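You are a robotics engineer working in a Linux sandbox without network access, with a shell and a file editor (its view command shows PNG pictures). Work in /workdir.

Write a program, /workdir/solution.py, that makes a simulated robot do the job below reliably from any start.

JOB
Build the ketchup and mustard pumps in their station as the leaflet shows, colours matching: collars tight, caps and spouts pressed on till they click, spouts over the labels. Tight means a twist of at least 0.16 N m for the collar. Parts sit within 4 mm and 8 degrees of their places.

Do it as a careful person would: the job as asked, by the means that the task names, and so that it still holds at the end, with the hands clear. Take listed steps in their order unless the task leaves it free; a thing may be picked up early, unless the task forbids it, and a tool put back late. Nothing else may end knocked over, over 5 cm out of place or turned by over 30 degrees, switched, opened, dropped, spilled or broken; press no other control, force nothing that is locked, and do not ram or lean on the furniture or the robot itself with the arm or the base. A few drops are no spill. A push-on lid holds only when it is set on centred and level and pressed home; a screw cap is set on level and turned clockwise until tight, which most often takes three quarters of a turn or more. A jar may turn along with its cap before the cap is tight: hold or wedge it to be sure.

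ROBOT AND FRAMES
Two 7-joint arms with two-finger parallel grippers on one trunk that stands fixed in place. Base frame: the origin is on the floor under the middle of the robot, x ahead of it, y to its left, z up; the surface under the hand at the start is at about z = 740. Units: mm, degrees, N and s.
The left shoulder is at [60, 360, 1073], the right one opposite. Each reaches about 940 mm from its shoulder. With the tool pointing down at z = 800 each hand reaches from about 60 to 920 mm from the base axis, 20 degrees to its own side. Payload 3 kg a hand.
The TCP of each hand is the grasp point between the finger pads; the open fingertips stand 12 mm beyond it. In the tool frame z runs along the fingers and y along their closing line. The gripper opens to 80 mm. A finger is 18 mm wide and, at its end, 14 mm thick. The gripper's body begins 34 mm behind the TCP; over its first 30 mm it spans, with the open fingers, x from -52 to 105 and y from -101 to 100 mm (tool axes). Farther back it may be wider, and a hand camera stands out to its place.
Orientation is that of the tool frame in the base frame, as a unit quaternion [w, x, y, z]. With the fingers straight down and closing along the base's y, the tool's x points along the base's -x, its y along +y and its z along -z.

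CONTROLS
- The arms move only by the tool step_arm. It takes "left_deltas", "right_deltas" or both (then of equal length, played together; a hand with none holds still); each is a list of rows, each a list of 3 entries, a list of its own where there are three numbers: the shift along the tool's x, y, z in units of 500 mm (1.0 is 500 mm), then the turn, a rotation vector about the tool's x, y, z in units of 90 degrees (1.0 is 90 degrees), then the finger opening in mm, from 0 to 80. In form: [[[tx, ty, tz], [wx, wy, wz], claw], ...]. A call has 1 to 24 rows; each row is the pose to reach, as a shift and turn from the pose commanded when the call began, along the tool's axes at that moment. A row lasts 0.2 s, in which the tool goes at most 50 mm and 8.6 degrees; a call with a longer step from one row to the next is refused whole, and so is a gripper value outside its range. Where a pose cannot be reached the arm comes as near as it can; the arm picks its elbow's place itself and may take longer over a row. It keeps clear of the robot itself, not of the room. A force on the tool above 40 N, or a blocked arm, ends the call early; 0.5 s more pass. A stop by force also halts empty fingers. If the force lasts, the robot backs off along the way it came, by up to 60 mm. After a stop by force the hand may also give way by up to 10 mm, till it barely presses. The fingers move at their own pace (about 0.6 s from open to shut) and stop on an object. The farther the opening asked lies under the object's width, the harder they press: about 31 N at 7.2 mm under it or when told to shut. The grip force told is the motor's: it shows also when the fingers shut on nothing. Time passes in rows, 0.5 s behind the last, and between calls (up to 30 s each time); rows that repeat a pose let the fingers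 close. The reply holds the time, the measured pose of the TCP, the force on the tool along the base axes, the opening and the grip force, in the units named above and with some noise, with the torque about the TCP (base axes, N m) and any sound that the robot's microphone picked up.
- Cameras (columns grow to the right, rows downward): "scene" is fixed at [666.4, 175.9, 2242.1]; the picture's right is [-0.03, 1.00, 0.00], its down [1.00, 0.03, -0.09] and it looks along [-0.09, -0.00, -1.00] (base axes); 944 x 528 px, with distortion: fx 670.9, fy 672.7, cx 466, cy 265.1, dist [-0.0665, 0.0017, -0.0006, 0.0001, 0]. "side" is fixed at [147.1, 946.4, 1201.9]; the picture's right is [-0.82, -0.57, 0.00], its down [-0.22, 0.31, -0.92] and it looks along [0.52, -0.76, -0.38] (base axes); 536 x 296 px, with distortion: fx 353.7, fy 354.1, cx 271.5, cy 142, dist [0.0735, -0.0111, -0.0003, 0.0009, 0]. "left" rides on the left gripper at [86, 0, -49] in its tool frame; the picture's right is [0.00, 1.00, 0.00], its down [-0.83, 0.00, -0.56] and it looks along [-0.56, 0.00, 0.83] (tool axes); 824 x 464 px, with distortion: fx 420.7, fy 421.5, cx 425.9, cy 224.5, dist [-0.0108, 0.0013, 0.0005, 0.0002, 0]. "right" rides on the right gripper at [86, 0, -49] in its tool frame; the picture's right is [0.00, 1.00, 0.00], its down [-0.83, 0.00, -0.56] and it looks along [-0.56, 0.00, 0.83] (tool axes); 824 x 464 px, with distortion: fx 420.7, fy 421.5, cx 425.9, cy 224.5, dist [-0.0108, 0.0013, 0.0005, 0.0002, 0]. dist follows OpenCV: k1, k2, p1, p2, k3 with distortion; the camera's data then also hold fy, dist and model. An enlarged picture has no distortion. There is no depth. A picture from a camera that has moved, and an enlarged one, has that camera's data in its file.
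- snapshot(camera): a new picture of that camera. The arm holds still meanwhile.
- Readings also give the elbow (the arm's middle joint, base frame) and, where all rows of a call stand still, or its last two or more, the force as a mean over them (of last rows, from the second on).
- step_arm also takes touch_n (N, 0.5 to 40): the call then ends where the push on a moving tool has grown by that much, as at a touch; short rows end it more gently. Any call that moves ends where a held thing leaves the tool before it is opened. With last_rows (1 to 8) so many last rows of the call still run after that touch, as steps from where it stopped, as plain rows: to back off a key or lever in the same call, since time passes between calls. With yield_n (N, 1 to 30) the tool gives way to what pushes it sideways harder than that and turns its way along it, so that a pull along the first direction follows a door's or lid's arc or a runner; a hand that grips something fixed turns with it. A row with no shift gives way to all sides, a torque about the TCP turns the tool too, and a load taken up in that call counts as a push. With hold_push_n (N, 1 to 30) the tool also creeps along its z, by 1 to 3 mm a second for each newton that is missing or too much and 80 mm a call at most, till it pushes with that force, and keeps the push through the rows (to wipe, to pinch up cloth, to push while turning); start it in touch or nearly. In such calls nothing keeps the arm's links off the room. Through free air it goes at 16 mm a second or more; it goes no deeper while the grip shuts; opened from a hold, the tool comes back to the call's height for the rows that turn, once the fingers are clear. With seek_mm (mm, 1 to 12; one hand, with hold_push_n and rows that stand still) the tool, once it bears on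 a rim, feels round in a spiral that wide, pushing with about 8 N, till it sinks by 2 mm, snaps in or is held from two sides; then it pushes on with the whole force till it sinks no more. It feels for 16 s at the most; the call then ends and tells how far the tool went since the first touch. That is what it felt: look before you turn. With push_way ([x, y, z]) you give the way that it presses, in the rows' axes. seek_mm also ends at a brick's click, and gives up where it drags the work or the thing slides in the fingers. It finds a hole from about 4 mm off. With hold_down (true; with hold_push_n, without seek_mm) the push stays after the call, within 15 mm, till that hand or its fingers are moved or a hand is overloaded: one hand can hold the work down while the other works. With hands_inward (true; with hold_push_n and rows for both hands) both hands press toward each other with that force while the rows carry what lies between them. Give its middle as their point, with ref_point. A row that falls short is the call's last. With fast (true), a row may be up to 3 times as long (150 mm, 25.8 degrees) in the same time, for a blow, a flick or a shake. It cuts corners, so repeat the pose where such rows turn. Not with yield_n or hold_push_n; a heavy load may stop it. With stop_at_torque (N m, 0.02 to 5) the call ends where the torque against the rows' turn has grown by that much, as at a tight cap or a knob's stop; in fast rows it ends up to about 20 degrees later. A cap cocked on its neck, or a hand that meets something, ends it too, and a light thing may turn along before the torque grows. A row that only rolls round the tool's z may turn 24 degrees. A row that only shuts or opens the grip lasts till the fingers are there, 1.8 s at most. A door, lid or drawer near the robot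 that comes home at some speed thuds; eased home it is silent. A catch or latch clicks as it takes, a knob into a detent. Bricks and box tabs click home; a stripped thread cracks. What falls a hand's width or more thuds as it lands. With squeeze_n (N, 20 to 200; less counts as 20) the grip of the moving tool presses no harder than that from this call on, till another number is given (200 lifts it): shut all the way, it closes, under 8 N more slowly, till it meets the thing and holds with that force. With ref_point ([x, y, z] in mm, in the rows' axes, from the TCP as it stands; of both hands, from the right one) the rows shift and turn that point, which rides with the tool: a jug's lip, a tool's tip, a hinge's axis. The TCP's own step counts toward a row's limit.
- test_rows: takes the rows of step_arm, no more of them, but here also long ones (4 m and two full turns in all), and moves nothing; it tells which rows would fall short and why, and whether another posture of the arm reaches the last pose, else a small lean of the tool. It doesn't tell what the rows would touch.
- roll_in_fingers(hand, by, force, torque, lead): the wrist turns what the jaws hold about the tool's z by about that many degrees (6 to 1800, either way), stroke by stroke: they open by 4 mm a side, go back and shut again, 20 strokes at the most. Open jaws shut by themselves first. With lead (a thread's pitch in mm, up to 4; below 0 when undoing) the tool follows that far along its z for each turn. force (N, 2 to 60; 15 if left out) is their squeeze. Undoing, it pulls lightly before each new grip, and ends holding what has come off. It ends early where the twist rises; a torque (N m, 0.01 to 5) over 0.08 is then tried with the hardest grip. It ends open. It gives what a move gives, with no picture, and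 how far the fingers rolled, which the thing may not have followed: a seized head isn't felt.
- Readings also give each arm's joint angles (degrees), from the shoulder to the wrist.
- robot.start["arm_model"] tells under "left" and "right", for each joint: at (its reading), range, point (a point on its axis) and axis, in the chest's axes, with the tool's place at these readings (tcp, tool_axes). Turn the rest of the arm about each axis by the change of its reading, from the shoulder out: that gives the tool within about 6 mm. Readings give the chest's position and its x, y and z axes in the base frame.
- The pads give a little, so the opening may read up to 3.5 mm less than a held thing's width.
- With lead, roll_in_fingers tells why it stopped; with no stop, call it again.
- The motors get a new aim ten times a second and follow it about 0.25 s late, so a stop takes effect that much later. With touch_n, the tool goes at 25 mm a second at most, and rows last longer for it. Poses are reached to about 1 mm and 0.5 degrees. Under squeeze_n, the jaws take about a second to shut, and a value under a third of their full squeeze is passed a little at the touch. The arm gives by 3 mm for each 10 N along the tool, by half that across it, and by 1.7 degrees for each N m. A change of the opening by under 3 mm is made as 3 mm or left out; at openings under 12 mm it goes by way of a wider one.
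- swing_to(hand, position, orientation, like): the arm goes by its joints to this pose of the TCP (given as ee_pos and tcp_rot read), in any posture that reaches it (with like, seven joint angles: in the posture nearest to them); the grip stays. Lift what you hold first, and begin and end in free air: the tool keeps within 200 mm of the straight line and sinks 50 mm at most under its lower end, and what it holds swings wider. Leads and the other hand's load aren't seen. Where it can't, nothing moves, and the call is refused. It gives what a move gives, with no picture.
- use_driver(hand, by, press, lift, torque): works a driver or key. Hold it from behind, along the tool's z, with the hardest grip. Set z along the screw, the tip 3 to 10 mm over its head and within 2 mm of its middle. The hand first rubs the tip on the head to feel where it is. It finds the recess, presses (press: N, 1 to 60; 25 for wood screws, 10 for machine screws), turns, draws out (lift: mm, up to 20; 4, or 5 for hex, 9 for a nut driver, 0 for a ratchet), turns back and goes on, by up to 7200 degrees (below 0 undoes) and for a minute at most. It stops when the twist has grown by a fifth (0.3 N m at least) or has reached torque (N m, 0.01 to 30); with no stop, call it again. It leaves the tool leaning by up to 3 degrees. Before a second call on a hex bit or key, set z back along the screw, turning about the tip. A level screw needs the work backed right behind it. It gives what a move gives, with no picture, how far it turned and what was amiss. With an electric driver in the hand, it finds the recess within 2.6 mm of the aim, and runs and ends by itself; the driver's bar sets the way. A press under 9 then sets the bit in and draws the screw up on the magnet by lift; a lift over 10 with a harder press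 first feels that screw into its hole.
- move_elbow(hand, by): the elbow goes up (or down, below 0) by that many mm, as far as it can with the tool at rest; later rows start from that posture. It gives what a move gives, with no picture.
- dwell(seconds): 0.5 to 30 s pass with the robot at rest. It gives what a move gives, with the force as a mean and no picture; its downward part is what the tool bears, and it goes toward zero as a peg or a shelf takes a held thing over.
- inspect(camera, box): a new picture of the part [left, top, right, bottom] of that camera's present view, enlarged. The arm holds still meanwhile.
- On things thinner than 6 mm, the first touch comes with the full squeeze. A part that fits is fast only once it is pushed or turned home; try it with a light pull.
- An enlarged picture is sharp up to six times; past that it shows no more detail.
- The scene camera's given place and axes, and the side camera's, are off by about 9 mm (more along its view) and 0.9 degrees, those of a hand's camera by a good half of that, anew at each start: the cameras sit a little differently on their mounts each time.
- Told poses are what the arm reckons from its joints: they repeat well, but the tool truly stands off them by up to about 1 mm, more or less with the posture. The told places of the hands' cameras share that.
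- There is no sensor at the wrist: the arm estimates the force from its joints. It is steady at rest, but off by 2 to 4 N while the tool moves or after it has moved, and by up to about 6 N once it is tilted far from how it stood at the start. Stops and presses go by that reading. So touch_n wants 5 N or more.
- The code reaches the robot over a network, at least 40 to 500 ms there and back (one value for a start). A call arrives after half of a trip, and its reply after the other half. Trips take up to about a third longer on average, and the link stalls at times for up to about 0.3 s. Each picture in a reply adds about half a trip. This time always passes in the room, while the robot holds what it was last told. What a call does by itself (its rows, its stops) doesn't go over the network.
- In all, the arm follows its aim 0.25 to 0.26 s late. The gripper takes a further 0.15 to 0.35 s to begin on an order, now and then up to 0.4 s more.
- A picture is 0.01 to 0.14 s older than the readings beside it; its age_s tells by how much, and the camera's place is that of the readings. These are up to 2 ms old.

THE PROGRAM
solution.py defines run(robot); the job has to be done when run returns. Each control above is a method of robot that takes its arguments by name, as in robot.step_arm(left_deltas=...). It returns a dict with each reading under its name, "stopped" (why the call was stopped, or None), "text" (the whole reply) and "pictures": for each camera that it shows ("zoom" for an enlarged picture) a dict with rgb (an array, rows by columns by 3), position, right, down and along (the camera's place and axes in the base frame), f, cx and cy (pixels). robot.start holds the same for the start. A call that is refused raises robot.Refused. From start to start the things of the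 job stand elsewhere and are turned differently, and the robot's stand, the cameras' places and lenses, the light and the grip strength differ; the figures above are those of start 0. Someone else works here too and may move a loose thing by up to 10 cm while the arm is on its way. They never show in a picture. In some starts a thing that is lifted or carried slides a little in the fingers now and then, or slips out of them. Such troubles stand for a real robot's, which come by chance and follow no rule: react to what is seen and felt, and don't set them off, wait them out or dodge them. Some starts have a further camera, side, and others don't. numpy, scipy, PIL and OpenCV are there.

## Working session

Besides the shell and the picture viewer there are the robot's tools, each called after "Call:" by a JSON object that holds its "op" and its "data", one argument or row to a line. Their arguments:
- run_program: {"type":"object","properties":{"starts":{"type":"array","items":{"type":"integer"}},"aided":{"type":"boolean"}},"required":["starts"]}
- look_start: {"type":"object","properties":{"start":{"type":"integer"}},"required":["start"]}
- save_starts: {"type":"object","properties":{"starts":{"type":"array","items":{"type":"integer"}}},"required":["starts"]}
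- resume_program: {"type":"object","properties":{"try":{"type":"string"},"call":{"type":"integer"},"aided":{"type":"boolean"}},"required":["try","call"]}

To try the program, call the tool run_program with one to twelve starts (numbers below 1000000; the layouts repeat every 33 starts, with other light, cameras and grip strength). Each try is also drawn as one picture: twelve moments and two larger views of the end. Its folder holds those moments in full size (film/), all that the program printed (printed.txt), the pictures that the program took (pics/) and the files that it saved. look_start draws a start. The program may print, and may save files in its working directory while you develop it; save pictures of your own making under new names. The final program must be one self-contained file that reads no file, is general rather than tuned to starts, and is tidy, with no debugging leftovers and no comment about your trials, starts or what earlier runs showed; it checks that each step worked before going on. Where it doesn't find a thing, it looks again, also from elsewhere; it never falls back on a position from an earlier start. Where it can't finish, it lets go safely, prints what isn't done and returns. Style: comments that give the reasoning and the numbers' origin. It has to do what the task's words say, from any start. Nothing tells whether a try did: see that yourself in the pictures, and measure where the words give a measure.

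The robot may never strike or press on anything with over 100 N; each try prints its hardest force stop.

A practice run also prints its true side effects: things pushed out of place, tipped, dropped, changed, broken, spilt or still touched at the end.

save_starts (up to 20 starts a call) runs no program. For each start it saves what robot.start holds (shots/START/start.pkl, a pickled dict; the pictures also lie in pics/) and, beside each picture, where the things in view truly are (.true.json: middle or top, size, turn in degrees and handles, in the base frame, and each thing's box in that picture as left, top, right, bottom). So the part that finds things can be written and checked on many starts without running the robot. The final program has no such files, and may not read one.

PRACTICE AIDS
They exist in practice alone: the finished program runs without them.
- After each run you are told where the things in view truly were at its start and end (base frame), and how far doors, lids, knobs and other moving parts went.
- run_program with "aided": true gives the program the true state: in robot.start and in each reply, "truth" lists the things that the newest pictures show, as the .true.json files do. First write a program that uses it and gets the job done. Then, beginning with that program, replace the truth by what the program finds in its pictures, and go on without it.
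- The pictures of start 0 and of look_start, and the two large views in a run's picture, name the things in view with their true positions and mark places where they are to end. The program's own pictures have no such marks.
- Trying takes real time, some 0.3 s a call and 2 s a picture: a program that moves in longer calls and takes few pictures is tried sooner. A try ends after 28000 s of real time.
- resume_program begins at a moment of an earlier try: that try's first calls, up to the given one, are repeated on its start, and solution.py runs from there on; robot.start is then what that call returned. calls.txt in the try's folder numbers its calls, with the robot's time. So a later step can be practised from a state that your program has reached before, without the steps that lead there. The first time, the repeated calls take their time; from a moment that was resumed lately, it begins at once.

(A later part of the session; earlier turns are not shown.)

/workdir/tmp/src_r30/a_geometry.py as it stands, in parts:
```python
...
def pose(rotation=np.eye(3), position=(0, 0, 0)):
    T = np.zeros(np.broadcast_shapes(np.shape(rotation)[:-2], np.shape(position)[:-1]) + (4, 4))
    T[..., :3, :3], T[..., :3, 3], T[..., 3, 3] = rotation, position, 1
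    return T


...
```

Call:
{"op": "run_program", "data": {
  "starts": [0,2,3,5,7,8,9,12,14,23],
  "aided": true
}}

```text
start 0: the program ran to its end; ended at 1418 s after 764 calls; force stops 0; side effects: none; picture: runs/030_start0/film.png
truly, at the start (base frame, mm): sauce station middle [737.0, 134.0, 787.0], turned 97.0 degrees; pump body middle [720.0, 495.0, 807.0], turned -90.0 degrees; valve ball middle [622.0, 297.0, 747.0], turned 29.0 degrees; valve ball middle [593.0, 219.0, 747.0], turned -143.0 degrees; spring middle [820.0, 312.0, 775.0], turned 97.0 degrees; plunger middle [558.0, 292.0, 777.0], turned -62.0 degrees; pump body middle [720.0, -195.0, 807.0], turned -90.0 degrees; valve ball middle [491.0, -133.0, 747.0], turned -25.0 degrees; valve ball middle [684.0, -33.0, 755.0], turned 113.0 degrees; spring middle [705.0, -292.0, 775.0], turned -152.0 degrees; plunger middle [493.0, 214.0, 777.0], turned 24.0 degrees; collar middle [458.0, 468.0, 749.0], turned -54.0 degrees; plunger cap middle [490.0, 544.0, 755.0], turned -1.0 degrees; spout middle [559.0, 495.0, 760.0], turned -74.0 degrees; collar middle [463.0, -73.0, 749.0], turned 79.0 degrees; plunger cap middle [823.0, -101.0, 751.0], turned 60.0 degrees
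truly, at the end (base frame, mm): sauce station middle [736.0, 134.0, 787.0], turned 97.0 degrees; pump body middle [746.0, 68.0, 806.0], turned 97.0 degrees; valve ball middle [730.0, 66.0, 763.0], turned -3.0 degrees; spring middle [729.0, 65.0, 796.0], turned 97.0 degrees; plunger middle [731.0, 65.0, 869.0], turned -55.0 degrees; pump body middle [729.0, 200.0, 806.0], turned 97.0 degrees; plunger middle [713.0, 198.0, 869.0], turned 36.0 degrees; collar middle [730.0, 66.0, 853.0], turned -43.0 degrees; plunger cap middle [731.0, 65.0, 906.0], turned 16.0 degrees; spout middle [805.0, 76.0, 870.0], turned 98.0 degrees; collar middle [713.0, 198.0, 853.0], turned 82.0 degrees; plunger cap middle [713.0, 198.0, 906.0], turned -32.0 degrees; spout middle [788.0, 208.0, 870.0], turned 97.0 degrees
yellow pump's cap: the yellow cap has to be taken anew
red pump's outlet ball: the steel ball doesn't show in its place
yellow pump's outlet ball: the steel ball doesn't show in its place
red pump's spout: the red spout has to be taken anew
Both pumps are built.

start 2: the program ran to its end; ended at 1654 s after 842 calls; force stops 0; side effects: none; picture: runs/030_start2/film.png
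truly, at the start (base frame, mm): sauce station middle [742.0, 133.0, 787.0], turned 151.0 degrees; pump body middle [630.0, 553.0, 780.0], turned 10.0 degrees; valve ball middle [860.0, 549.0, 747.0], turned 88.0 degrees; valve ball middle [537.0, 97.0, 747.0], turned -66.0 degrees; spring middle [589.0, 378.0, 783.0], turned -19.0 degrees; plunger middle [797.0, 281.0, 785.0], turned -16.0 degrees; pump body middle [856.0, -277.0, 797.0], turned -90.0 degrees; valve ball middle [674.0, -39.0, 747.0], turned -77.0 degrees; valve ball middle [813.0, -5.0, 747.0], turned -174.0 degrees; spring middle [514.0, -237.0, 751.0], turned -88.0 degrees; plunger middle [774.0, -57.0, 777.0], turned 30.0 degrees; collar middle [629.0, 441.0, 757.0], turned 70.0 degrees; plunger cap middle [559.0, 211.0, 751.0], turned 13.0 degrees; spout middle [529.0, 489.0, 751.0], turned 110.0 degrees; collar middle [627.0, -125.0, 757.0], turned 107.0 degrees; plunger cap middle [676.0, -358.0, 757.0], turned -171.0 degrees
truly, at the end (base frame, mm): sauce station middle [741.0, 133.0, 787.0], turned 151.0 degrees; pump body middle [798.0, 99.0, 806.0], turned 151.0 degrees; valve ball middle [790.0, 85.0, 763.0], turned 79.0 degrees; valve ball middle [814.0, 129.0, 847.0], turned -20.0 degrees; spring middle [790.0, 84.0, 796.0], turned -19.0 degrees; plunger middle [791.0, 85.0, 869.0], turned -45.0 degrees; pump body middle [684.0, 164.0, 806.0], turned 151.0 degrees; spring middle [675.0, 150.0, 796.0], turned -80.0 degrees; plunger middle [676.0, 151.0, 869.0], turned 14.0 degrees; collar middle [790.0, 85.0, 853.0], turned 57.0 degrees; plunger cap middle [791.0, 85.0, 906.0], turned 10.0 degrees; spout middle [827.0, 151.0, 870.0], turned 150.0 degrees; collar middle [676.0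, 151.0, 853.0], turned 102.0 degrees; plunger cap middle [676.0, 151.0, 906.0], turned -79.0 degrees; spout middle [714.0, 216.0, 870.0], turned 149.0 degrees
yellow pump's body: the yellow body has to be taken anew
yellow pump's spring: the steel spring isn't where it was
red pump's outlet ball: the steel ball doesn't show in its place
yellow pump's outlet ball: the steel ball has to be taken anew
yellow pump's outlet ball: the steel ball doesn't show in its place
red pump's spout: the red spout has to be taken anew
Both pumps are built.

start 3: the program ran to its end; ended at 1284 s after 642 calls; force stops 0; side effects: none; picture: runs/030_start3/film.png
truly, at the start (base frame, mm): sauce station middle [656.0, 104.0, 787.0], turned -89.0 degrees; pump body middle [798.0, 464.0, 807.0], turned -95.0 degrees; valve ball middle [855.0, 209.0, 747.0], turned -27.0 degrees; valve ball middle [527.0, 202.0, 747.0], turned -9.0 degrees; spring middle [874.0, 17.0, 775.0], turned 112.0 degrees; plunger middle [770.0, 162.0, 777.0], turned -110.0 degrees; pump body middle [784.0, -288.0, 807.0], turned -91.0 degrees; valve ball middle [752.0, -84.0, 747.0], turned -106.0 degrees; valve ball middle [563.0, -56.0, 747.0], turned -9.0 degrees; spring middle [757.0, 243.0, 775.0], turned -45.0 degrees; plunger middle [807.0, 33.0, 777.0], turned -97.0 degrees; collar middle [525.0, 251.0, 749.0], turned -174.0 degrees; plunger cap middle [594.0, 389.0, 759.0], turned -149.0 degrees; spout middle [707.0, 529.0, 754.0], turned -137.0 degrees; collar middle [807.0, -47.0, 749.0], turned 141.0 degrees; plunger cap middle [634.0, -106.0, 756.0], turned -16.0 degrees
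truly, at the end (base frame, mm): sauce station middle [656.0, 104.0, 787.0], turned -89.0 degrees; pump body middle [656.0, 169.0, 806.0], turned -89.0 degrees; valve ball middle [527.0, 202.0, 747.0], turned -9.0 degrees; spring middle [874.0, 17.0, 775.0], turned 112.0 degrees; plunger middle [770.0, 162.0, 777.0], turned -110.0 degrees; pump body middle [657.0, 38.0, 806.0], turned -89.0 degrees; valve ball middle [673.0, 38.0, 763.0], turned -55.0 degrees; valve ball middle [563.0, -56.0, 747.0], turned -9.0 degrees; spring middle [674.0, 169.0, 796.0], turned -48.0 degrees; plunger middle [807.0, 33.0, 777.0], turned -97.0 degrees; collar middle [525.0, 251.0, 749.0], turned -174.0 degrees; plunger cap middle [594.0, 389.0, 759.0], turned -149.0 degrees; spout middle [707.0, 529.0, 754.0], turned -137.0 degrees; collar middle [807.0, -47.0, 749.0], turned 141.0 degrees; plunger cap middle [634.0, -106.0, 756.0], turned -16.0 degrees; spout middle [633.0, -333.0, 760.0], turned -134.0 degrees
yellow pump's spring: the steel spring isn't where it was
yellow pump's spring: the steel spring isn't where it was
yellow pump's spring: the left hand got no hold of the steel spring
yellow pump's spring: the left hand got no hold of the steel spring
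yellow pump's spring: the left hand got no hold of the steel spring
yellow pump's spring: no hand gets at the steel spring
yellow pump's spring: the steel spring is nowhere to be seen
yellow pump's spring: no hand gets at the steel spring
yellow pump's spring: no hand gets at the steel spring
yellow pump's spring: the steel spring isn't where it was
Not done: yellow pump's spring, red pump's plunger, yellow pump's plunger, red pump's collar, yellow pump's collar, red pump's cap, yellow pump's cap, red pump's outlet ball, yellow pump's outlet ball, red pump's spout, yellow pump's spout

start 5: the program ran to its end; ended at 1231 s after 679 calls; force stops 0; side effects: none; picture: runs/030_start5/film.png
truly, at the start (base frame, mm): sauce station middle [626.0, -9.0, 787.0], turned 176.0 degrees; pump body middle [748.0, 344.0, 807.0], turned -84.0 degrees; valve ball middle [505.0, 94.0, 747.0], turned -9.0 degrees; valve ball middle [537.0, 99.0, 747.0], turned 89.0 degrees; spring middle [747.0, 251.0, 783.0], turned -112.0 degrees; plunger middle [809.0, 117.0, 749.0], turned -2.0 degrees; pump body middle [550.0, -318.0, 785.0], turned 22.0 degrees; valve ball middle [571.0, -183.0, 747.0], turned 49.0 degrees; valve ball middle [643.0, -508.0, 747.0], turned 167.0 degrees; spring middle [759.0, -275.0, 783.0], turned 111.0 degrees; plunger middle [732.0, -424.0, 785.0], turned 145.0 degrees; collar middle [573.0, 243.0, 757.0], turned 146.0 degrees; plunger cap middle [612.0, 411.0, 756.0], turned 113.0 degrees; spout middle [558.0, 330.0, 760.0], turned -118.0 degrees; collar middle [827.0, -419.0, 749.0], turned 75.0 degrees; plunger cap middle [491.0, -387.0, 759.0], turned -59.0 degrees
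truly, at the end (base frame, mm): sauce station middle [625.0, -10.0, 787.0], turned 175.0 degrees; pump body middle [692.0, -15.0, 806.0], turned 175.0 degrees; valve ball middle [695.0, 19.0, 847.0], turned -29.0 degrees; valve ball middle [691.0, -31.0, 763.0], turned 64.0 degrees; spring middle [691.0, -31.0, 796.0], turned -31.0 degrees; plunger middle [691.0, -31.0, 869.0], turned 134.0 degrees; pump body middle [560.0, -5.0, 806.0], turned 176.0 degrees; valve ball middle [562.0, 29.0, 847.0], turned 121.0 degrees; spring middle [558.0, -22.0, 796.0], turned 80.0 degrees; plunger middle [559.0, -21.0, 869.0], turned 54.0 degrees; collar middle [691.0, -31.0, 853.0], turned 136.0 degrees; plunger cap middle [691.0, -31.0, 906.0], turned 180.0 degrees; spout middle [697.0, 45.0, 870.0], turned 176.0 degrees; collar middle [559.0, -20.0, 853.0], turned 82.0 degrees; plunger cap middle [559.0, -21.0, 906.0], turned -56.0 degrees; spout middle [564.0, 55.0, 870.0], turned 176.0 degrees
yellow pump's plunger: the yellow plunger isn't where it was
yellow pump's outlet ball: the steel ball doesn't show in its place
Both pumps are built.

start 7: the program ran to its end; ended at 1947 s after 1024 calls; force stops 1, the hardest at 40 N; side effects: none; picture: runs/030_start7/film.png
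truly, at the start (base frame, mm): sauce station middle [701.0, 20.0, 787.0], turned -93.0 degrees; pump body middle [720.0, 345.0, 807.0], turned -90.0 degrees; valve ball middle [475.0, -34.0, 747.0], turned -175.0 degrees; valve ball middle [483.0, 260.0, 747.0], turned 101.0 degrees; spring middle [805.0, 14.0, 775.0], turned 90.0 degrees; plunger middle [876.0, 312.0, 777.0], turned 24.0 degrees; pump body middle [880.0, -407.0, 777.0], turned -79.0 degrees; valve ball middle [479.0, -220.0, 747.0], turned -61.0 degrees; valve ball middle [448.0, -70.0, 747.0], turned -34.0 degrees; spring middle [810.0, -120.0, 775.0], turned 44.0 degrees; plunger middle [502.0, -89.0, 777.0], turned -67.0 degrees; collar middle [545.0, 292.0, 757.0], turned 47.0 degrees; plunger cap middle [563.0, -18.0, 751.0], turned -179.0 degrees; spout middle [514.0, 134.0, 752.0], turned -4.0 degrees; collar middle [616.0, -186.0, 757.0], turned 119.0 degrees; plunger cap middle [591.0, -99.0, 751.0], turned -29.0 degrees
truly, at the end (base frame, mm): sauce station middle [714.0, 21.0, 787.0], turned -100.0 degrees; pump body middle [725.0, 86.0, 806.0], turned -100.0 degrees; valve ball middle [692.0, 92.0, 847.0], turned -36.0 degrees; valve ball middle [741.0, 83.0, 763.0], turned -5.0 degrees; spring middle [719.0, -45.0, 796.0], turned 98.0 degrees; plunger middle [741.0, 83.0, 869.0], turned 14.0 degrees; pump body middle [704.0, -43.0, 806.0], turned -100.0 degrees; spring middle [741.0, 84.0, 796.0], turned -44.0 degrees; plunger middle [720.0, -45.0, 869.0], turned -79.0 degrees; collar middle [741.0, 83.0, 853.0], turned 39.0 degrees; plunger cap middle [741.0, 83.0, 906.0], turned -176.0 degrees; spout middle [667.0, 96.0, 870.0], turned -100.0 degrees; collar middle [720.0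, -46.0, 853.0], turned 98.0 degrees; plunger cap middle [720.0, -45.0, 906.0], turned -89.0 degrees; spout middle [646.0, -33.0, 870.0], turned -100.0 degrees
red pump's body: the steel spring isn't where it was
yellow pump's spring: the steel spring isn't where it was
yellow pump's spring: the steel spring isn't where it was
yellow pump's spring: the right hand got no hold of the steel spring
yellow pump's spring: the right hand got no hold of the steel spring
yellow pump's spring: the steel spring didn't go in
yellow pump's spring: the steel spring didn't go in
yellow pump's spring: the steel spring has to be taken anew
red pump's collar: the left arm met something
red pump's outlet ball: the steel ball doesn't show in its place
yellow pump's outlet ball: the steel ball doesn't show in its place
yellow pump's outlet ball: the steel ball isn't where it was
Both pumps are built.

start 8: the program ran to its end; ended at 972 s after 512 calls; force stops 0; side effects: none; picture: runs/030_start8/film.png
truly, at the start (base frame, mm): sauce station middle [645.0, 178.0, 787.0], turned 153.0 degrees; pump body middle [607.0, 333.0, 789.0], turned -11.0 degrees; valve ball middle [784.0, 408.0, 755.0], turned -171.0 degrees; valve ball middle [752.0, 410.0, 755.0], turned -179.0 degrees; spring middle [519.0, 498.0, 751.0], turned -90.0 degrees; plunger middle [756.0, 472.0, 785.0], turned -108.0 degrees; pump body middle [770.0, -195.0, 807.0], turned -90.0 degrees; valve ball middle [707.0, -27.0, 755.0], turned -79.0 degrees; valve ball middle [609.0, -40.0, 755.0], turned 16.0 degrees; spring middle [572.0, -335.0, 775.0], turned 168.0 degrees; plunger middle [669.0, -313.0, 777.0], turned -154.0 degrees; collar middle [595.0, 614.0, 749.0], turned -47.0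 degrees; plunger cap middle [854.0, 232.0, 751.0], turned 172.0 degrees; spout middle [685.0, 605.0, 752.0], turned 8.0 degrees; collar middle [862.0, 99.0, 749.0], turned 125.0 degrees; plunger cap middle [827.0, -48.0, 759.0], turned -144.0 degrees
truly, at the end (base frame, mm): sauce station middle [645.0, 178.0, 787.0], turned 153.0 degrees; pump body middle [704.0, 149.0, 806.0], turned 153.0 degrees; valve ball middle [784.0, 408.0, 755.0], turned -171.0 degrees; valve ball middle [752.0, 410.0, 755.0], turned -179.0 degrees; spring middle [519.0, 498.0, 751.0], turned -90.0 degrees; plunger middle [756.0, 472.0, 785.0], turned -108.0 degrees; pump body middle [873.0, -325.0, 783.0], turned 84.0 degrees; valve ball middle [707.0, -27.0, 755.0], turned -79.0 degrees; valve ball middle [609.0, -40.0, 755.0], turned 16.0 degrees; spring middle [572.0, -335.0, 775.0], turned 168.0 degrees; plunger middle [669.0, -313.0, 777.0], turned -154.0 degrees; collar middle [595.0, 614.0, 749.0], turned -47.0 degrees; plunger cap middle [854.0, 232.0, 751.0], turned 172.0 degrees; spout middle [685.0, 605.0, 752.0], turned 8.0 degrees; collar middle [608.0, -140.0, 757.0], turned -38.0 degrees; plunger cap middle [827.0, -48.0, 759.0], turned -144.0 degrees
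red pump's body: the steel ball isn't where it was
yellow pump's body: the yellow body didn't go in
yellow pump's body: the yellow body didn't go in
yellow pump's body: the yellow body has to be taken anew
yellow pump's body: no hand gets at the yellow body
yellow pump's body: no hand gets at the yellow body
yellow pump's body: no hand gets at the yellow body
yellow pump's body: no hand gets at the yellow body
yellow pump's body: the yellow body is nowhere to be seen
yellow pump's body: the yellow body is nowhere to be seen
yellow pump's body: the yellow body is nowhere to be seen
Not done: yellow pump's body, red pump's barrel ball, yellow pump's barrel ball, red pump's spring, yellow pump's spring, red pump's plunger, yellow pump's plunger, red pump's collar, yellow pump's collar, red pump's cap, yellow pump's cap, red pump's outlet ball, yellow pump's outlet ball, red pump's spout, yellow pump's spout

start 9: the program ran to its end; ended at 1465 s after 714 calls; force stops 2, the hardest at 40 N; side effects: none; picture: runs/030_start9/film.png
truly, at the start (base frame, mm): sauce station middle [664.0, 112.0, 787.0], turned -93.0 degrees; pump body middle [720.0, 445.0, 807.0], turned -90.0 degrees; valve ball middle [559.0, 92.0, 747.0], turned 93.0 degrees; valve ball middle [484.0, 330.0, 747.0], turned 11.0 degrees; spring middle [774.0, 340.0, 783.0], turned -170.0 degrees; plunger middle [547.0, 586.0, 777.0], turned -40.0 degrees; pump body middle [901.0, -317.0, 777.0], turned 1.0 degrees; valve ball middle [552.0, 34.0, 747.0], turned -117.0 degrees; valve ball middle [560.0, -52.0, 747.0], turned 116.0 degrees; spring middle [548.0, 152.0, 775.0], turned -85.0 degrees; plunger middle [506.0, -37.0, 777.0], turned 59.0 degrees; collar middle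 [554.0, 401.0, 757.0], turned 26.0 degrees; plunger cap middle [499.0, 196.0, 751.0], turned -8.0 degrees; spout middle [784.0, 227.0, 752.0], turned -26.0 degrees; collar middle [677.0, -181.0, 757.0], turned 55.0 degrees; plunger cap middle [495.0, 89.0, 751.0], turned 161.0 degrees
truly, at the end (base frame, mm): sauce station middle [669.0, 109.0, 787.0], turned -97.0 degrees; pump body middle [677.0, 174.0, 806.0], turned -97.0 degrees; valve ball middle [643.0, 178.0, 847.0], turned 100.0 degrees; valve ball middle [693.0, 172.0, 763.0], turned 112.0 degrees; plunger middle [693.0, 172.0, 869.0], turned 175.0 degrees; pump body middle [662.0, 43.0, 806.0], turned -97.0 degrees; valve ball middle [628.0, 47.0, 847.0], turned -113.0 degrees; valve ball middle [678.0, 41.0, 763.0], turned 50.0 degrees; spring middle [679.0, 40.0, 796.0], turned -91.0 degrees; plunger middle [678.0, 41.0, 869.0], turned 56.0 degrees; collar middle [693.0, 172.0, 853.0], turned 23.0 degrees; plunger cap middle [693.0, 172.0, 906.0], turned -85.0 degrees; spout middle [617.0, 181.0, 870.0], turned -97.0 degrees; collar middle [678.0, 41.0, 853.0], turned -40.0 degrees; plunger cap middle [678.0, 41.0, 906.0], turned 162.0 degrees; spout middle [603.0, 50.0, 870.0], turned -98.0 degrees
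red pump's collar: the collar doesn't run down its thread
red pump's collar: the collar doesn't run down its thread
red pump's collar: the collar doesn't run down its thread
red pump's collar: the collar doesn't run down its thread
yellow pump's collar: the left arm met something
red pump's cap: the left arm met something
red pump's cap: the red cap slipped out of the left hand
Both pumps are built.

start 12: the program ran to its end; ended at 1733 s after 874 calls; force stops 1, the hardest at 40 N; side effects: none; picture: runs/030_start12/film.png
truly, at the start (base frame, mm): sauce station middle [703.0, -10.0, 787.0], turned -86.0 degrees; pump body middle [674.0, 515.0, 783.0], turned 141.0 degrees; valve ball middle [555.0, 71.0, 747.0], turned -14.0 degrees; valve ball middle [782.0, 269.0, 755.0], turned 81.0 degrees; spring middle [817.0, -4.0, 775.0], turned -113.0 degrees; plunger middle [595.0, 248.0, 785.0], turned -23.0 degrees; pump body middle [720.0, -345.0, 807.0], turned -90.0 degrees; valve ball middle [656.0, -228.0, 755.0], turned 93.0 degrees; valve ball middle [478.0, 5.0, 747.0], turned 87.0 degrees; spring middle [453.0, -328.0, 751.0], turned 88.0 degrees; plunger middle [624.0, -441.0, 777.0], turned 15.0 degrees; collar middle [770.0, 439.0, 754.0], turned 169.0 degrees; plunger cap middle [551.0, -7.0, 751.0], turned -174.0 degrees; spout middle [470.0, 297.0, 752.0], turned -170.0 degrees; collar middle [605.0, -285.0, 757.0], turned -90.0 degrees; plunger cap middle [487.0, -452.0, 751.0], turned -94.0 degrees
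truly, at the end (base frame, mm): sauce station middle [702.0, -10.0, 787.0], turned -87.0 degrees; pump body middle [700.0, 55.0, 806.0], turned -87.0 degrees; valve ball middle [716.0, 56.0, 763.0], turned -145.0 degrees; spring middle [717.0, 56.0, 796.0], turned -105.0 degrees; plunger middle [716.0, 56.0, 869.0], turned -17.0 degrees; pump body middle [706.0, -75.0, 806.0], turned -87.0 degrees; valve ball middle [666.0, 54.0, 847.0], turned -90.0 degrees; spring middle [722.0, -74.0, 796.0], turned -159.0 degrees; plunger middle [723.0, -74.0, 869.0], turned 27.0 degrees; collar middle [716.0, 56.0, 853.0], turned 100.0 degrees; plunger cap middle [716.0, 56.0, 906.0], turned -179.0 degrees; spout middle [640.0, 52.0, 870.0], turned -88.0 degrees; collar middle [722.0, -74.0, 853.0], turned -82.0 degrees; plunger cap middle [723.0, -74.0, 906.0], turned -93.0 degrees; spout middle [647.0, -77.0, 870.0], turned -89.0 degrees
red pump's barrel ball: the steel ball isn't where it was
yellow pump's barrel ball: the right arm met something
yellow pump's spring: the yellow pump isn't where it was
yellow pump's cap: the yellow cap isn't where it was
red pump's outlet ball: the steel ball doesn't show in its place
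yellow pump's outlet ball: the steel ball doesn't show in its place
Both pumps are built.

start 14: the program ran to its end; ended at 1097 s after 636 calls; force stops 0; side effects: none; picture: runs/030_start14/film.png
truly, at the start (base frame, mm): sauce station middle [705.0, 176.0, 787.0], turned 173.0 degrees; pump body middle [567.0, 331.0, 781.0], turned 37.0 degrees; valve ball middle [589.0, 38.0, 747.0], turned -57.0 degrees; valve ball middle [522.0, 293.0, 747.0], turned -116.0 degrees; spring middle [873.0, 167.0, 775.0], turned -100.0 degrees; plunger middle [750.0, 47.0, 777.0], turned 0.0 degrees; pump body middle [775.0, -284.0, 807.0], turned -98.0 degrees; valve ball middle [523.0, -279.0, 747.0], turned -163.0 degrees; valve ball middle [674.0, -111.0, 755.0], turned -145.0 degrees; spring middle [519.0, -217.0, 775.0], turned 80.0 degrees; plunger middle [649.0, 28.0, 777.0], turned -111.0 degrees; collar middle [521.0, 179.0, 749.0], turned 29.0 degrees; plunger cap middle [783.0, 294.0, 759.0], turned 143.0 degrees; spout middle [630.0, 508.0, 760.0], turned 153.0 degrees; collar middle [744.0, -31.0, 749.0], turned -160.0 degrees; plunger cap middle [678.0, -164.0, 759.0], turned -81.0 degrees
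truly, at the end (base frame, mm): sauce station middle [705.0, 176.0, 787.0], turned 173.0 degrees; pump body middle [771.0, 168.0, 806.0], turned 173.0 degrees; valve ball middle [589.0, 38.0, 747.0], turned -57.0 degrees; spring middle [883.0, 79.0, 751.0], turned 52.0 degrees; plunger middle [750.0, 47.0, 777.0], turned 0.0 degrees; pump body middle [639.0, 184.0, 806.0], turned 173.0 degrees; valve ball middle [637.0, 168.0, 763.0], turned -49.0 degrees; valve ball middle [674.0, -111.0, 755.0], turned -145.0 degrees; spring middle [769.0, 152.0, 796.0], turned 76.0 degrees; plunger middle [649.0, 28.0, 777.0], turned -111.0 degrees; collar middle [521.0, 179.0, 749.0], turned 29.0 degrees; plunger cap middle [570.0, -24.0, 751.0], turned -11.0 degrees; spout middle [630.0, 508.0, 760.0], turned 153.0 degrees; collar middle [744.0, -31.0, 749.0], turned -160.0 degrees; plunger cap middle [678.0, -164.0, 759.0], turned -81.0 degrees; spout middle [861.0, 38.0, 752.0], turned -53.0 degrees
red pump's body: the steel spring isn't where it was
yellow pump's spring: the left hand got no hold of the steel spring
yellow pump's spring: no hand gets at the steel spring
yellow pump's spring: no hand gets at the steel spring
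yellow pump's spring: no hand gets at the steel spring
yellow pump's spring: no hand gets at the steel spring
yellow pump's spring: the steel spring isn't where it was
yellow pump's spring: the steel spring is nowhere to be seen
yellow pump's spring: the steel spring is nowhere to be seen
yellow pump's spring: the steel spring is nowhere to be seen
yellow pump's spring: no hand gets at the steel spring
Not done: yellow pump's spring, red pump's plunger, yellow pump's plunger, red pump's collar, yellow pump's collar, red pump's cap, yellow pump's cap, red pump's outlet ball, yellow pump's outlet ball, red pump's spout, yellow pump's spout

start 23: the program ran to its end; ended at 1604 s after 868 calls; force stops 0; side effects: none; picture: runs/030_start23/film.png
truly, at the start (base frame, mm): sauce station middle [742.0, -64.0, 787.0], turned 169.0 degrees; pump body middle [810.0, 326.0, 807.0], turned -95.0 degrees; valve ball middle [601.0, 60.0, 747.0], turned 142.0 degrees; valve ball middle [503.0, -77.0, 747.0], turned 167.0 degrees; spring middle [770.0, 87.0, 775.0], turned 110.0 degrees; plunger middle [843.0, 59.0, 777.0], turned -136.0 degrees; pump body middle [727.0, -524.0, 777.0], turned 122.0 degrees; valve ball middle [818.0, -336.0, 755.0], turned -73.0 degrees; valve ball middle [761.0, -290.0, 755.0], turned 177.0 degrees; spring middle [526.0, -454.0, 751.0], turned -82.0 degrees; plunger middle [665.0, -328.0, 785.0], turned -23.0 degrees; collar middle [567.0, 110.0, 749.0], turned 82.0 degrees; plunger cap middle [613.0, 489.0, 751.0], turned -146.0 degrees; spout middle [613.0, 331.0, 760.0], turned 143.0 degrees; collar middle [544.0, -376.0, 756.0], turned 85.0 degrees; plunger cap middle [544.0, -155.0, 751.0], turned -134.0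 degrees
truly, at the end (base frame, mm): sauce station middle [741.0, -64.0, 787.0], turned 168.0 degrees; pump body middle [806.0, -77.0, 806.0], turned 167.0 degrees; spring middle [802.0, -94.0, 796.0], turned 173.0 degrees; plunger middle [803.0, -93.0, 869.0], turned -65.0 degrees; pump body middle [677.0, -50.0, 806.0], turned 169.0 degrees; valve ball middle [683.0, -17.0, 847.0], turned 54.0 degrees; spring middle [674.0, -67.0, 796.0], turned -72.0 degrees; plunger middle [674.0, -66.0, 869.0], turned -21.0 degrees; collar middle [803.0, -93.0, 853.0], turned 78.0 degrees; plunger cap middle [803.0, -93.0, 906.0], turned -140.0 degrees; spout middle [818.0, -17.0, 870.0], turned 169.0 degrees; collar middle [674.0, -66.0, 853.0], turned 79.0 degrees; plunger cap middle [674.0, -66.0, 906.0], turned -122.0 degrees; spout middle [608.0, -478.0, 755.0], turned -107.0 degrees
yellow pump's body: the yellow body isn't where it was
yellow pump's barrel ball: the steel ball isn't where it was
yellow pump's barrel ball: the steel ball isn't where it was
yellow pump's spring: the steel spring isn't where it was
red pump's outlet ball: the steel ball doesn't show in its place
red pump's spout: the red spout has to be taken anew
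red pump's spout: the red spout didn't click
red pump's spout: the red spout didn't click
red pump's spout: the red spout didn't click
red pump's spout: the red spout didn't click
red pump's spout: the red spout didn't click
red pump's spout: the red spout didn't click
red pump's spout: the red spout didn't click
red pump's spout: the red spout didn't click
red pump's spout: the red spout didn't click
Not done: red pump's spout, yellow pump's spout
```

```bash
cd /workdir; tail -qn1 runs/030_start*/log.txt; cat > tmp/lg.sh <<'E'
#!/bin/bash
# lg.sh run start from to [all]
awk -v a=$3 -v b=$4 '{n=substr($1,2)+0; if($1 ~ /^\[/) cur=n; if(cur>=a && cur<=b) print}' runs/$1_start$2/log.txt | if [ -z "$5" ]; then grep -vE "(swing_to|dwell|step_arm|turned)"; else grep -v dwell | sed -E 's/; the commanded pose[^;]*//; s/stopped in row/STOP/; s/the force on the tool changed by as much as was asked/touch/; s/step_arm //'; fi | cut -c1-${W:-200}
E
chmod +x tmp/lg.sh; grep -h -E "found steel spring" runs/030_start*/log.txt | cut -c1-150 | head -60
```

```text
[764 1418s] real 2465 s, cpu 194 s, rss 265 MB
[874 1732s] real 3041 s, cpu 206 s, rss 261 MB
[636 1096s] real 1595 s, cpu 244 s, rss 305 MB
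[842 1654s] real 2818 s, cpu 216 s, rss 291 MB
[868 1604s] real 2630 s, cpu 192 s, rss 256 MB
[642 1284s] real 1705 s, cpu 161 s, rss 296 MB
[679 1231s] real 2100 s, cpu 136 s, rss 261 MB
[1024 1947s] real 3156 s, cpu 282 s, rss 288 MB
[512 972s] real 1538 s, cpu 236 s, rss 289 MB
[714 1465s] real 2740 s, cpu 235 s, rss 306 MB
[80 101s] found steel spring [820.6 311.1 775.3] [-3.6  1.5 99.9] 0.48 ERR [ 0.6 -0.9  0.3] tilt 2/0
[80 101s] found steel spring [ 707.  -293.7  774.8] [  2.4  -2.5 -99.9] 0.46 ERR [ 2.  -1.7 -0.2] tilt 178/0
[79 99s] found steel spring [ 453.3 -328.8  748.8] [99.9 -3.2  1.6] 0.68 ERR [ 0.3 -0.8 -2.2] tilt 89/90
[79 99s] found steel spring [817.3  -3.9 774.8] [  1.3   4.8 -99.9] 0.56 ERR [ 0.3  0.1 -0.2] tilt 177/0
[112 185s] found steel spring [538.7 131.2 775.1] [ -0.6  -3.7 -99.9] 0.63 ERR [ 0.7 -0.8  0.1] tilt 178/0
[80 99s] found steel spring [872.4 167.2 773.6] [ 1.3  3.1 99.9] 0.59 ERR [-0.6  0.2 -1.4] tilt 2/0
[80 99s] found steel spring [ 519.2 -216.   773.9] [  2.2   3.4 -99.9] 0.53 ERR [ 0.2  1.  -1.1] tilt 178/0
[134 216s] found steel spring [867.6 170.  778.4] [ -9.2   5.8 -99.4] 0.61 ERR [-5.4  3.   3.4] tilt 174/0
[252 439s] found steel spring [882.9  81.6 752.4] [ 78.6 -61.8  -2.4] 0.71 ERR [-0.1  2.6  1.4] tilt 91/90
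[265 480s] found steel spring [882.6  80.7 751.8] [ 79.2 -61.1   0.8] 0.72 ERR [-0.4  1.7  0.8] tilt 90/90
[278 524s] found steel spring [882.3  80.6 751.8] [ 79.6 -60.5  -2.2] 0.7 ERR [-0.7  1.6  0.8] tilt 91/90
[290 566s] found steel spring [882.8  80.5 751.5] [ 79.7 -60.4  -0.4] 0.73 ERR [-0.2  1.5  0.5] tilt 90/90
[303 614s] found steel spring [896.8  64.7 888.9] [-6.   0.5 99.8] 0.39 ERR [ 13.8 -14.3 137.9] tilt 3/90
[635 1084s] found steel spring [1018.8  605.5  845.3] [-1.4 99.9  3.4] 0.55 ERR [249.8 453.5  49.3] tilt 88/0
[79 103s] found steel spring [ 515.1 -236.8  749.8] [-100.    -2.7    0.6] 0.66 ERR [ 1.1  0.2 -1.2] tilt 90/90
[79 103s] found steel spring [588.8 379.2 780.7] [  -1.9    1.7 -100. ] 0.47 ERR [-0.2  1.2 -2.3] tilt 179/0
[232 413s] found steel spring [ 512.9 -237.2  750.5] [-99.9  -3.   -2.5] 0.65 ERR [-1.1 -0.2 -0.5] tilt 91/90
[79 102s] found steel spring [ 527.  -454.2  749.1] [98.9 14.6 -1.1] 0.66 ERR [ 1.  -0.2 -1.9] tilt 91/90
[79 102s] found steel spring [770.1  88.4 776. ] [ -0.7  -2.4 100. ] 0.6 ERR [0.1 1.4 1. ] tilt 1/0
[278 461s] found steel spring [ 525.6 -454.2  750. ] [98.9 14.9  0.9] 0.73 ERR [-0.4 -0.2 -1. ] tilt 90/90
[80 135s] found steel spring [875.6  16.  774.5] [   2.2    2.1 -100. ] 0.5 ERR [ 1.6 -1.  -0.5] tilt 178/0
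[80 135s] found steel spring [756.7 242.5 775.9] [   1.4    1.6 -100. ] 0.49 ERR [-0.3 -0.5  0.9] tilt 179/0
[195 387s] found steel spring [877.5  15.3 798.1] [  -0.3   -0.3 -100. ] 0.58 ERR [ 3.5 -1.7 23.1] tilt 180/0
[212 421s] found steel spring [877.5  15.3 800.9] [ -1.3  -0.5 100. ] 0.59 ERR [ 3.5 -1.7 25.9] tilt 1/0
[233 464s] found steel spring [876.8  15.1 797.1] [ -1.2   1.6 100. ] 0.57 ERR [ 2.8 -1.9 22.1] tilt 1/0
[254 508s] found steel spring [877.7  15.5 803.4] [ -0.7   0.4 100. ] 0.54 ERR [ 3.7 -1.5 28.4] tilt 0/0
[357 697s] found steel spring [992.5 545.  859.5] [-22.3  96.9  10.4] 0.44 ERR [318.5 376.   63.5] tilt 84/0
[514 998s] found steel spring [595.5  38.  800.5] [ -0.6 100.    0.4] 0.46 ERR [ -78.5 -131.     4.5] tilt 90/0
[533 1060s] found steel spring [595.2  11.1 807.9] [  2.7  96.4 -26.4] 0.36 ERR [ -78.8 -157.9   11.9] tilt 105/0
[635 1256s] found steel spring [948.2 483.3 884. ] [ -8.1 -99.6   4.3] 0.41 ERR [274.2 314.3  88. ] tilt 88/0
[80 96s] found steel spring [747.4 250.  781.6] [ -0.5   0.7 100. ] 0.57 ERR [ 0.4 -1.  -1.4] tilt 0/0
[80 96s] found steel spring [ 758.1 -275.6  783.6] [-0.2 -3.4 99.9] 0.5 ERR [-0.9 -0.6  0.6] tilt 2/0
[80 100s] found steel spring [ 810.  -122.5  774.9] [-3.6  0.9 99.9] 0.46 ERR [ 0.  -2.5 -0.1] tilt 2/0
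[80 100s] found steel spring [805.1  12.8 775.8] [  2.8   1.9 -99.9] 0.37 ERR [ 0.1 -1.2  0.8] tilt 178/0
[99 158s] found steel spring [806.6  14.  837.9] [12.4  5.3 99.1] 0.59 ERR [ 1.6  0.  62.9] tilt 8/0
[228 368s] found steel spring [803.9  14.6 816.8] [12.4  1.  99.2] 0.54 ERR [-1.1  0.6 41.8] tilt 7/0
[248 404s] found steel spring [806.   14.4 837.2] [12.1  4.2 99.2] 0.57 ERR [ 1.   0.4 62.2] tilt 7/0
[271 446s] found steel spring [802.9  13.8 806.6] [-11.8   2.5 -99.3] 0.53 ERR [-2.1 -0.2 31.6] tilt 173/0
[294 487s] found steel spring [799.7  14.7 780. ] [-10.8   5.1 -99.3] 0.57 ERR [-5.3  0.7  5. ] tilt 173/0
[347 610s] found steel spring [503.9  31.2 775.3] [-0.1  5.  99.9] 0.57 ERR [ 0.9 -0.8  0.3] tilt 3/0
[80 95s] found steel spring [520.5 498.  750. ] [100.   -1.3   2.1] 0.66 ERR [ 1.5 -0.  -1. ] tilt 89/90
[80 95s] found steel spring [ 571.6 -335.5  775.1] [  0.4  -6.3 -99.8] 0.61 ERR [-0.4 -0.5  0.1] tilt 176/0
[80 98s] found steel spring [548.1 150.8 775.2] [   1.1   -2.  -100. ] 0.59 ERR [ 0.1 -1.2  0.2] tilt 179/0
[80 98s] found steel spring [774.3 339.3 784. ] [   0.1   -1.2 -100. ] 0.49 ERR [ 0.3 -0.7  1. ] tilt 179/0
```

```bash
cd /workdir && for s in 3 14 7 2 23; do echo == $s; grep -E "spring" runs/030_start$s/log.txt | grep -vE "found|Not done" | cut -c1-170 | head -24; done
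```

```text
== 3
[157 318s] PICK steel spring left cost 0.2 lean 0 rel 180 [  0.   -0.  -27.8] 21.5 0.8
[163 331s] confirm steel spring [756.6 243.7 775.9] 0.61 moved [0.  1.2 0. ] ERR [ 0.3  0.7 -0.9] tilt 180/0
[170 344s] carried steel spring ERR [ 0.4  0.3 -1. ] tilt 0/0
[176 353s] PLACED steel spring   ERR [-0.6 -0.2  0.8] tilt 0/0
[176 353s] PICK steel spring left cost 1.2 lean 30 rel 150 [ -3.2   1.9 -26.8] 21.5 0.8
[181 362s] confirm steel spring [875.6  16.  775. ] 0.0 moved [0. 0. 0.] ERR [-1.6 -0.5  0.9] tilt 180/0
[181 362s] PRINT yellow pump's spring: the steel spring isn't where it was
[195 387s] PICK steel spring left cost 1.1 lean 30 rel 150 [  0.    0.  -30.5] 21.5 0.8
[199 398s] confirm steel spring [876.6  13.6 798.1] 0.18 moved [ 0.  -1.9  0. ] ERR [-14.9  -1.8 -18.1] tilt 180/0
[199 398s] PRINT yellow pump's spring: the steel spring isn't where it was
[212 421s] PICK steel spring left cost 1.0 lean 30 rel 30 [ 0.   0.  30.5] 21.5 0.8
[216 432s] confirm steel spring [876.8  13.8 800.9] 0.18 moved [ 0.  -1.7  0. ] ERR [-16.2  -1.9 -20.6] tilt 0/0
[218 438s] PRINT yellow pump's spring: the left hand got no hold of the steel spring
[233 464s] PICK steel spring left cost 1.1 lean 30 rel 30 [ 0.   0.  30.5] 21.5 0.8
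[237 471s] confirm steel spring [877.1  15.7 797.1] 0.71 moved [ 0.1 -0.6  0. ] ERR [ 14.    0.  -17.5] tilt 0/0
[239 478s] PRINT yellow pump's spring: the left hand got no hold of the steel spring
[254 508s] PICK steel spring left cost 2.0 lean 45 rel 45 [-1.   1.  29.5] 21.5 0.8
[258 518s] confirm steel spring [876.1  20.5 803.4] 0.27 moved [-0.  -5.2 -0. ] ERR [ 22.2  -2.8 -17.9] tilt 0/0
[260 523s] PRINT yellow pump's spring: the left hand got no hold of the steel spring
[357 697s] PRINT yellow pump's spring: no hand gets at the steel spring
[434 853s] PRINT yellow pump's spring: the steel spring is nowhere to be seen
[514 998s] PRINT yellow pump's spring: no hand gets at the steel spring
[533 1060s] PRINT yellow pump's spring: no hand gets at the steel spring
[635 1256s] PICK steel spring left cost 2.1 lean 40 rel 60 [ 0.   0.  20.3] 21.5 0.8
== 14
[114 185s] PICK steel spring left cost 0.5 lean 15 rel 15 [ 0.   0.  30.5] 21.5 0.8
[119 197s] confirm steel spring [872.4 167.2 775. ] 0.0 moved [0. 0. 0.] ERR [ 0.6  0.2 -0.2] tilt 0/0
[119 197s] PRINT red pump's body: the steel spring isn't where it was
[210 350s] PICK steel spring left cost 0.8 lean 0 rel 180 [  0.   -0.  -14.2] 21.5 0.8
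[216 365s] confirm steel spring [ 519.1 -215.5  775. ] 0.5 moved [0.  0.5 0. ] ERR [-0.1  1.5  0. ] tilt 180/0
[223 376s] carried steel spring ERR [0.3 0.2 0.1] tilt 0/0
[229 384s] PLACED steel spring   ERR [-0.3  0.   0.4] tilt 0/0
[229 384s] PICK steel spring left cost 1.6 lean 8 rel 172 [ -2.3  -6.  -37.6] 21.5 -2
[234 410s] confirm steel spring [868.1 172.4 778.4] 0.31 moved [ 0.  -2.5  0. ] ERR [-5.3 -4.4 -4.2] tilt 180/0
[236 414s] PRINT yellow pump's spring: the left hand got no hold of the steel spring
[252 439s] PRINT yellow pump's spring: no hand gets at the steel spring
[265 480s] PRINT yellow pump's spring: no hand gets at the steel spring
[278 524s] PRINT yellow pump's spring: no hand gets at the steel spring
[290 566s] PRINT yellow pump's spring: no hand gets at the steel spring
[303 614s] PICK steel spring left cost 0.8 lean 30 rel 30 [-0.  -1.  19.4] 21.5 0.8
[307 626s] confirm steel spring [896.8  64.7 888.9] 0.0 moved [0. 0. 0.] ERR [ -81.9  -13.1 -111.9] tilt 0/90
[307 626s] PRINT yellow pump's spring: the steel spring isn't where it was
[402 753s] PRINT yellow pump's spring: the steel spring is nowhere to be seen
[473 855s] PRINT yellow pump's spring: the steel spring is nowhere to be seen
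[553 963s] PRINT yellow pump's spring: the steel spring is nowhere to be seen
[635 1084s] PRINT yellow pump's spring: no hand gets at the steel spring
== 7
[80 100s] PICK steel spring left cost 0.9 lean 15 rel 165 [ -0.3   1.  -34.4] 21.5 0.8
[85 141s] confirm steel spring [805.1  12.8 775.8] 0.0 moved [0. 0. 0.] ERR [ 0.1 -1.1 -0.8] tilt 180/0
[85 141s] PRINT red pump's body: the steel spring isn't where it was
[191 311s] PICK steel spring right cost 0.9 lean 0 rel 0 [ 2.8 -4.8 17.7] 21.5 0.8
[196 318s] confirm steel spring [ 809.8 -121.9  775. ] 0.53 moved [0.  0.6 0. ] ERR [ 0.7 -1.8  0. ] tilt 0/0
[203 332s] carried steel spring ERR [0.1 0.2 0.2] tilt 0/0
[209 339s] PLACED steel spring   ERR [-0.6 -0.5  0.3] tilt 0/0
[209 339s] PICK steel spring right cost 0.5 lean 15 rel 15 [-0.3 -1.  14. ] 21.5 0.8
[214 347s] confirm steel spring [806.4  15.4 837.9] 0.14 moved [0.  1.4 0. ] ERR [-17.6   1.2 -60.5] tilt 0/0
[214 347s] PRINT yellow pump's spring: the steel spring isn't where it was
[228 368s] PICK steel spring right cost 0.5 lean 15 rel 15 [-0. -1. 14.] 21.5 0.8
[233 381s] confirm steel spring [803.9  14.8 816.8] 0.14 moved [ 0.   0.2 -0. ] ERR [ -9.7   1.1 -40.7] tilt 0/0
[233 381s] PRINT yellow pump's spring: the steel spring isn't where it was
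[248 404s] PICK steel spring right cost 0.5 lean 15 rel 15 [-0.3 -1.  14. ] 21.5 0.8
[253 418s] confirm steel spring [806.   15.4 837.2] 0.14 moved [0. 1. 0.] ERR [-17.1   1.4 -59.8] tilt 0/0
[255 422s] PRINT yellow pump's spring: the right hand got no hold of the steel spring
[271 446s] PICK steel spring right cost 0.6 lean 15 rel 165 [ -1.   -0.3 -24.2] 21.5 0.8
[276 459s] confirm steel spring [804.7  12.9 806.6] 0.4 moved [ 0. -2. -0.] ERR [ -7.1  -0.3 -30.8] tilt 180/0
[278 463s] PRINT yellow pump's spring: the right hand got no hold of the steel spring
[294 487s] PICK steel spring left cost 2.1 lean 15 rel 165 [  0.    3.4 -39.2] 21.5 0.8
[298 493s] confirm steel spring [799.1  13.4 780. ] 0.34 moved [0.  1.4 0. ] ERR [-3.6  3.1 -6.1] tilt 180/0
[305 510s] carried steel spring ERR [-2.9  1.4 -6.2] tilt 0/2
[309 531s] PRINT yellow pump's spring: the steel spring didn't go in
[314 539s] carried steel spring ERR [-4.9  0.2 -1.1] tilt 0/2
== 2
[188 340s] PICK steel spring left cost 0.1 lean 0 rel 180 [  0.    0.  -14.2] 21.5 0.8
[193 348s] confirm steel spring [588.8 379.2 780.7] 0.6 moved [-0. -0. -0.] ERR [0.1 1.2 2.3] tilt 180/0
[200 361s] carried steel spring ERR [-0.3  0.5  2.2] tilt 0/0
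[206 369s] PLACED steel spring   ERR [-0.8  0.8  0.6] tilt 0/0
[206 369s] PICK steel spring left cost 2.6 lean 45 rel 45 [-0.  -5.3 25.6] 21.5 0.8
[212 382s] confirm steel spring [ 515.1 -237.7  750.3] 0.3 moved [-0.  -0.9 -0. ] ERR [-0.2 -0.7  1.3] tilt 90/90
[212 382s] PRINT yellow pump's spring: the steel spring isn't where it was
[232 413s] PICK steel spring left cost 2.6 lean 46 rel 45 [-0.  -5.3 15.5] 21.5 0.8
[237 428s] confirm steel spring [ 512.9 -237.8  750.9] 0.41 moved [-0.  -0.6 -0. ] ERR [ 0.8 -0.8 -0.8] tilt 91/90
[245 444s] carried steel spring ERR [ 0.9  0.5 -1.3] tilt 0/1
[251 451s] PLACED steel spring   ERR [0.4 0.4 0.1] tilt 0/0
== 23
[234 382s] PICK steel spring right cost 0.8 lean 15 rel 15 [ 0.   0.  20.3] 21.5 0.8
[239 396s] confirm steel spring [770.9  87.6 775.9] 0.54 moved [0.  1.1 0. ] ERR [ 1.3  0.2 -0.6] tilt 0/0
[246 412s] carried steel spring ERR [ 1.3 -0.5 -0.2] tilt 0/0
[253 420s] PLACED steel spring   ERR [-0.3  1.5  0.4] tilt 0/0
[253 420s] PICK steel spring right cost 2.1 lean 29 rel 120 [ -0.   -6.5 -13.9] 21.5 0.8
[258 431s] confirm steel spring [ 527.1 -454.8  750.5] 0.27 moved [ 0.  -0.6  0. ] ERR [-0.6 -0.9  0.9] tilt 91/90
[258 431s] PRINT yellow pump's spring: the steel spring isn't where it was
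[278 461s] PICK steel spring right cost 2.1 lean 30 rel 120 [ -0.   -6.5 -13.9] 21.5 0.8
[283 471s] confirm steel spring [ 525.7 -454.8  750.4] 0.32 moved [ 0.  -0.6  0. ] ERR [ 0.7 -0.8  0.3] tilt 89/90
[290 486s] carried steel spring ERR [ 0.1 -0.1  0.1] tilt 0/1
[296 494s] PLACED steel spring   ERR [ 0.2 -1.5 -0. ] tilt 0/0
```

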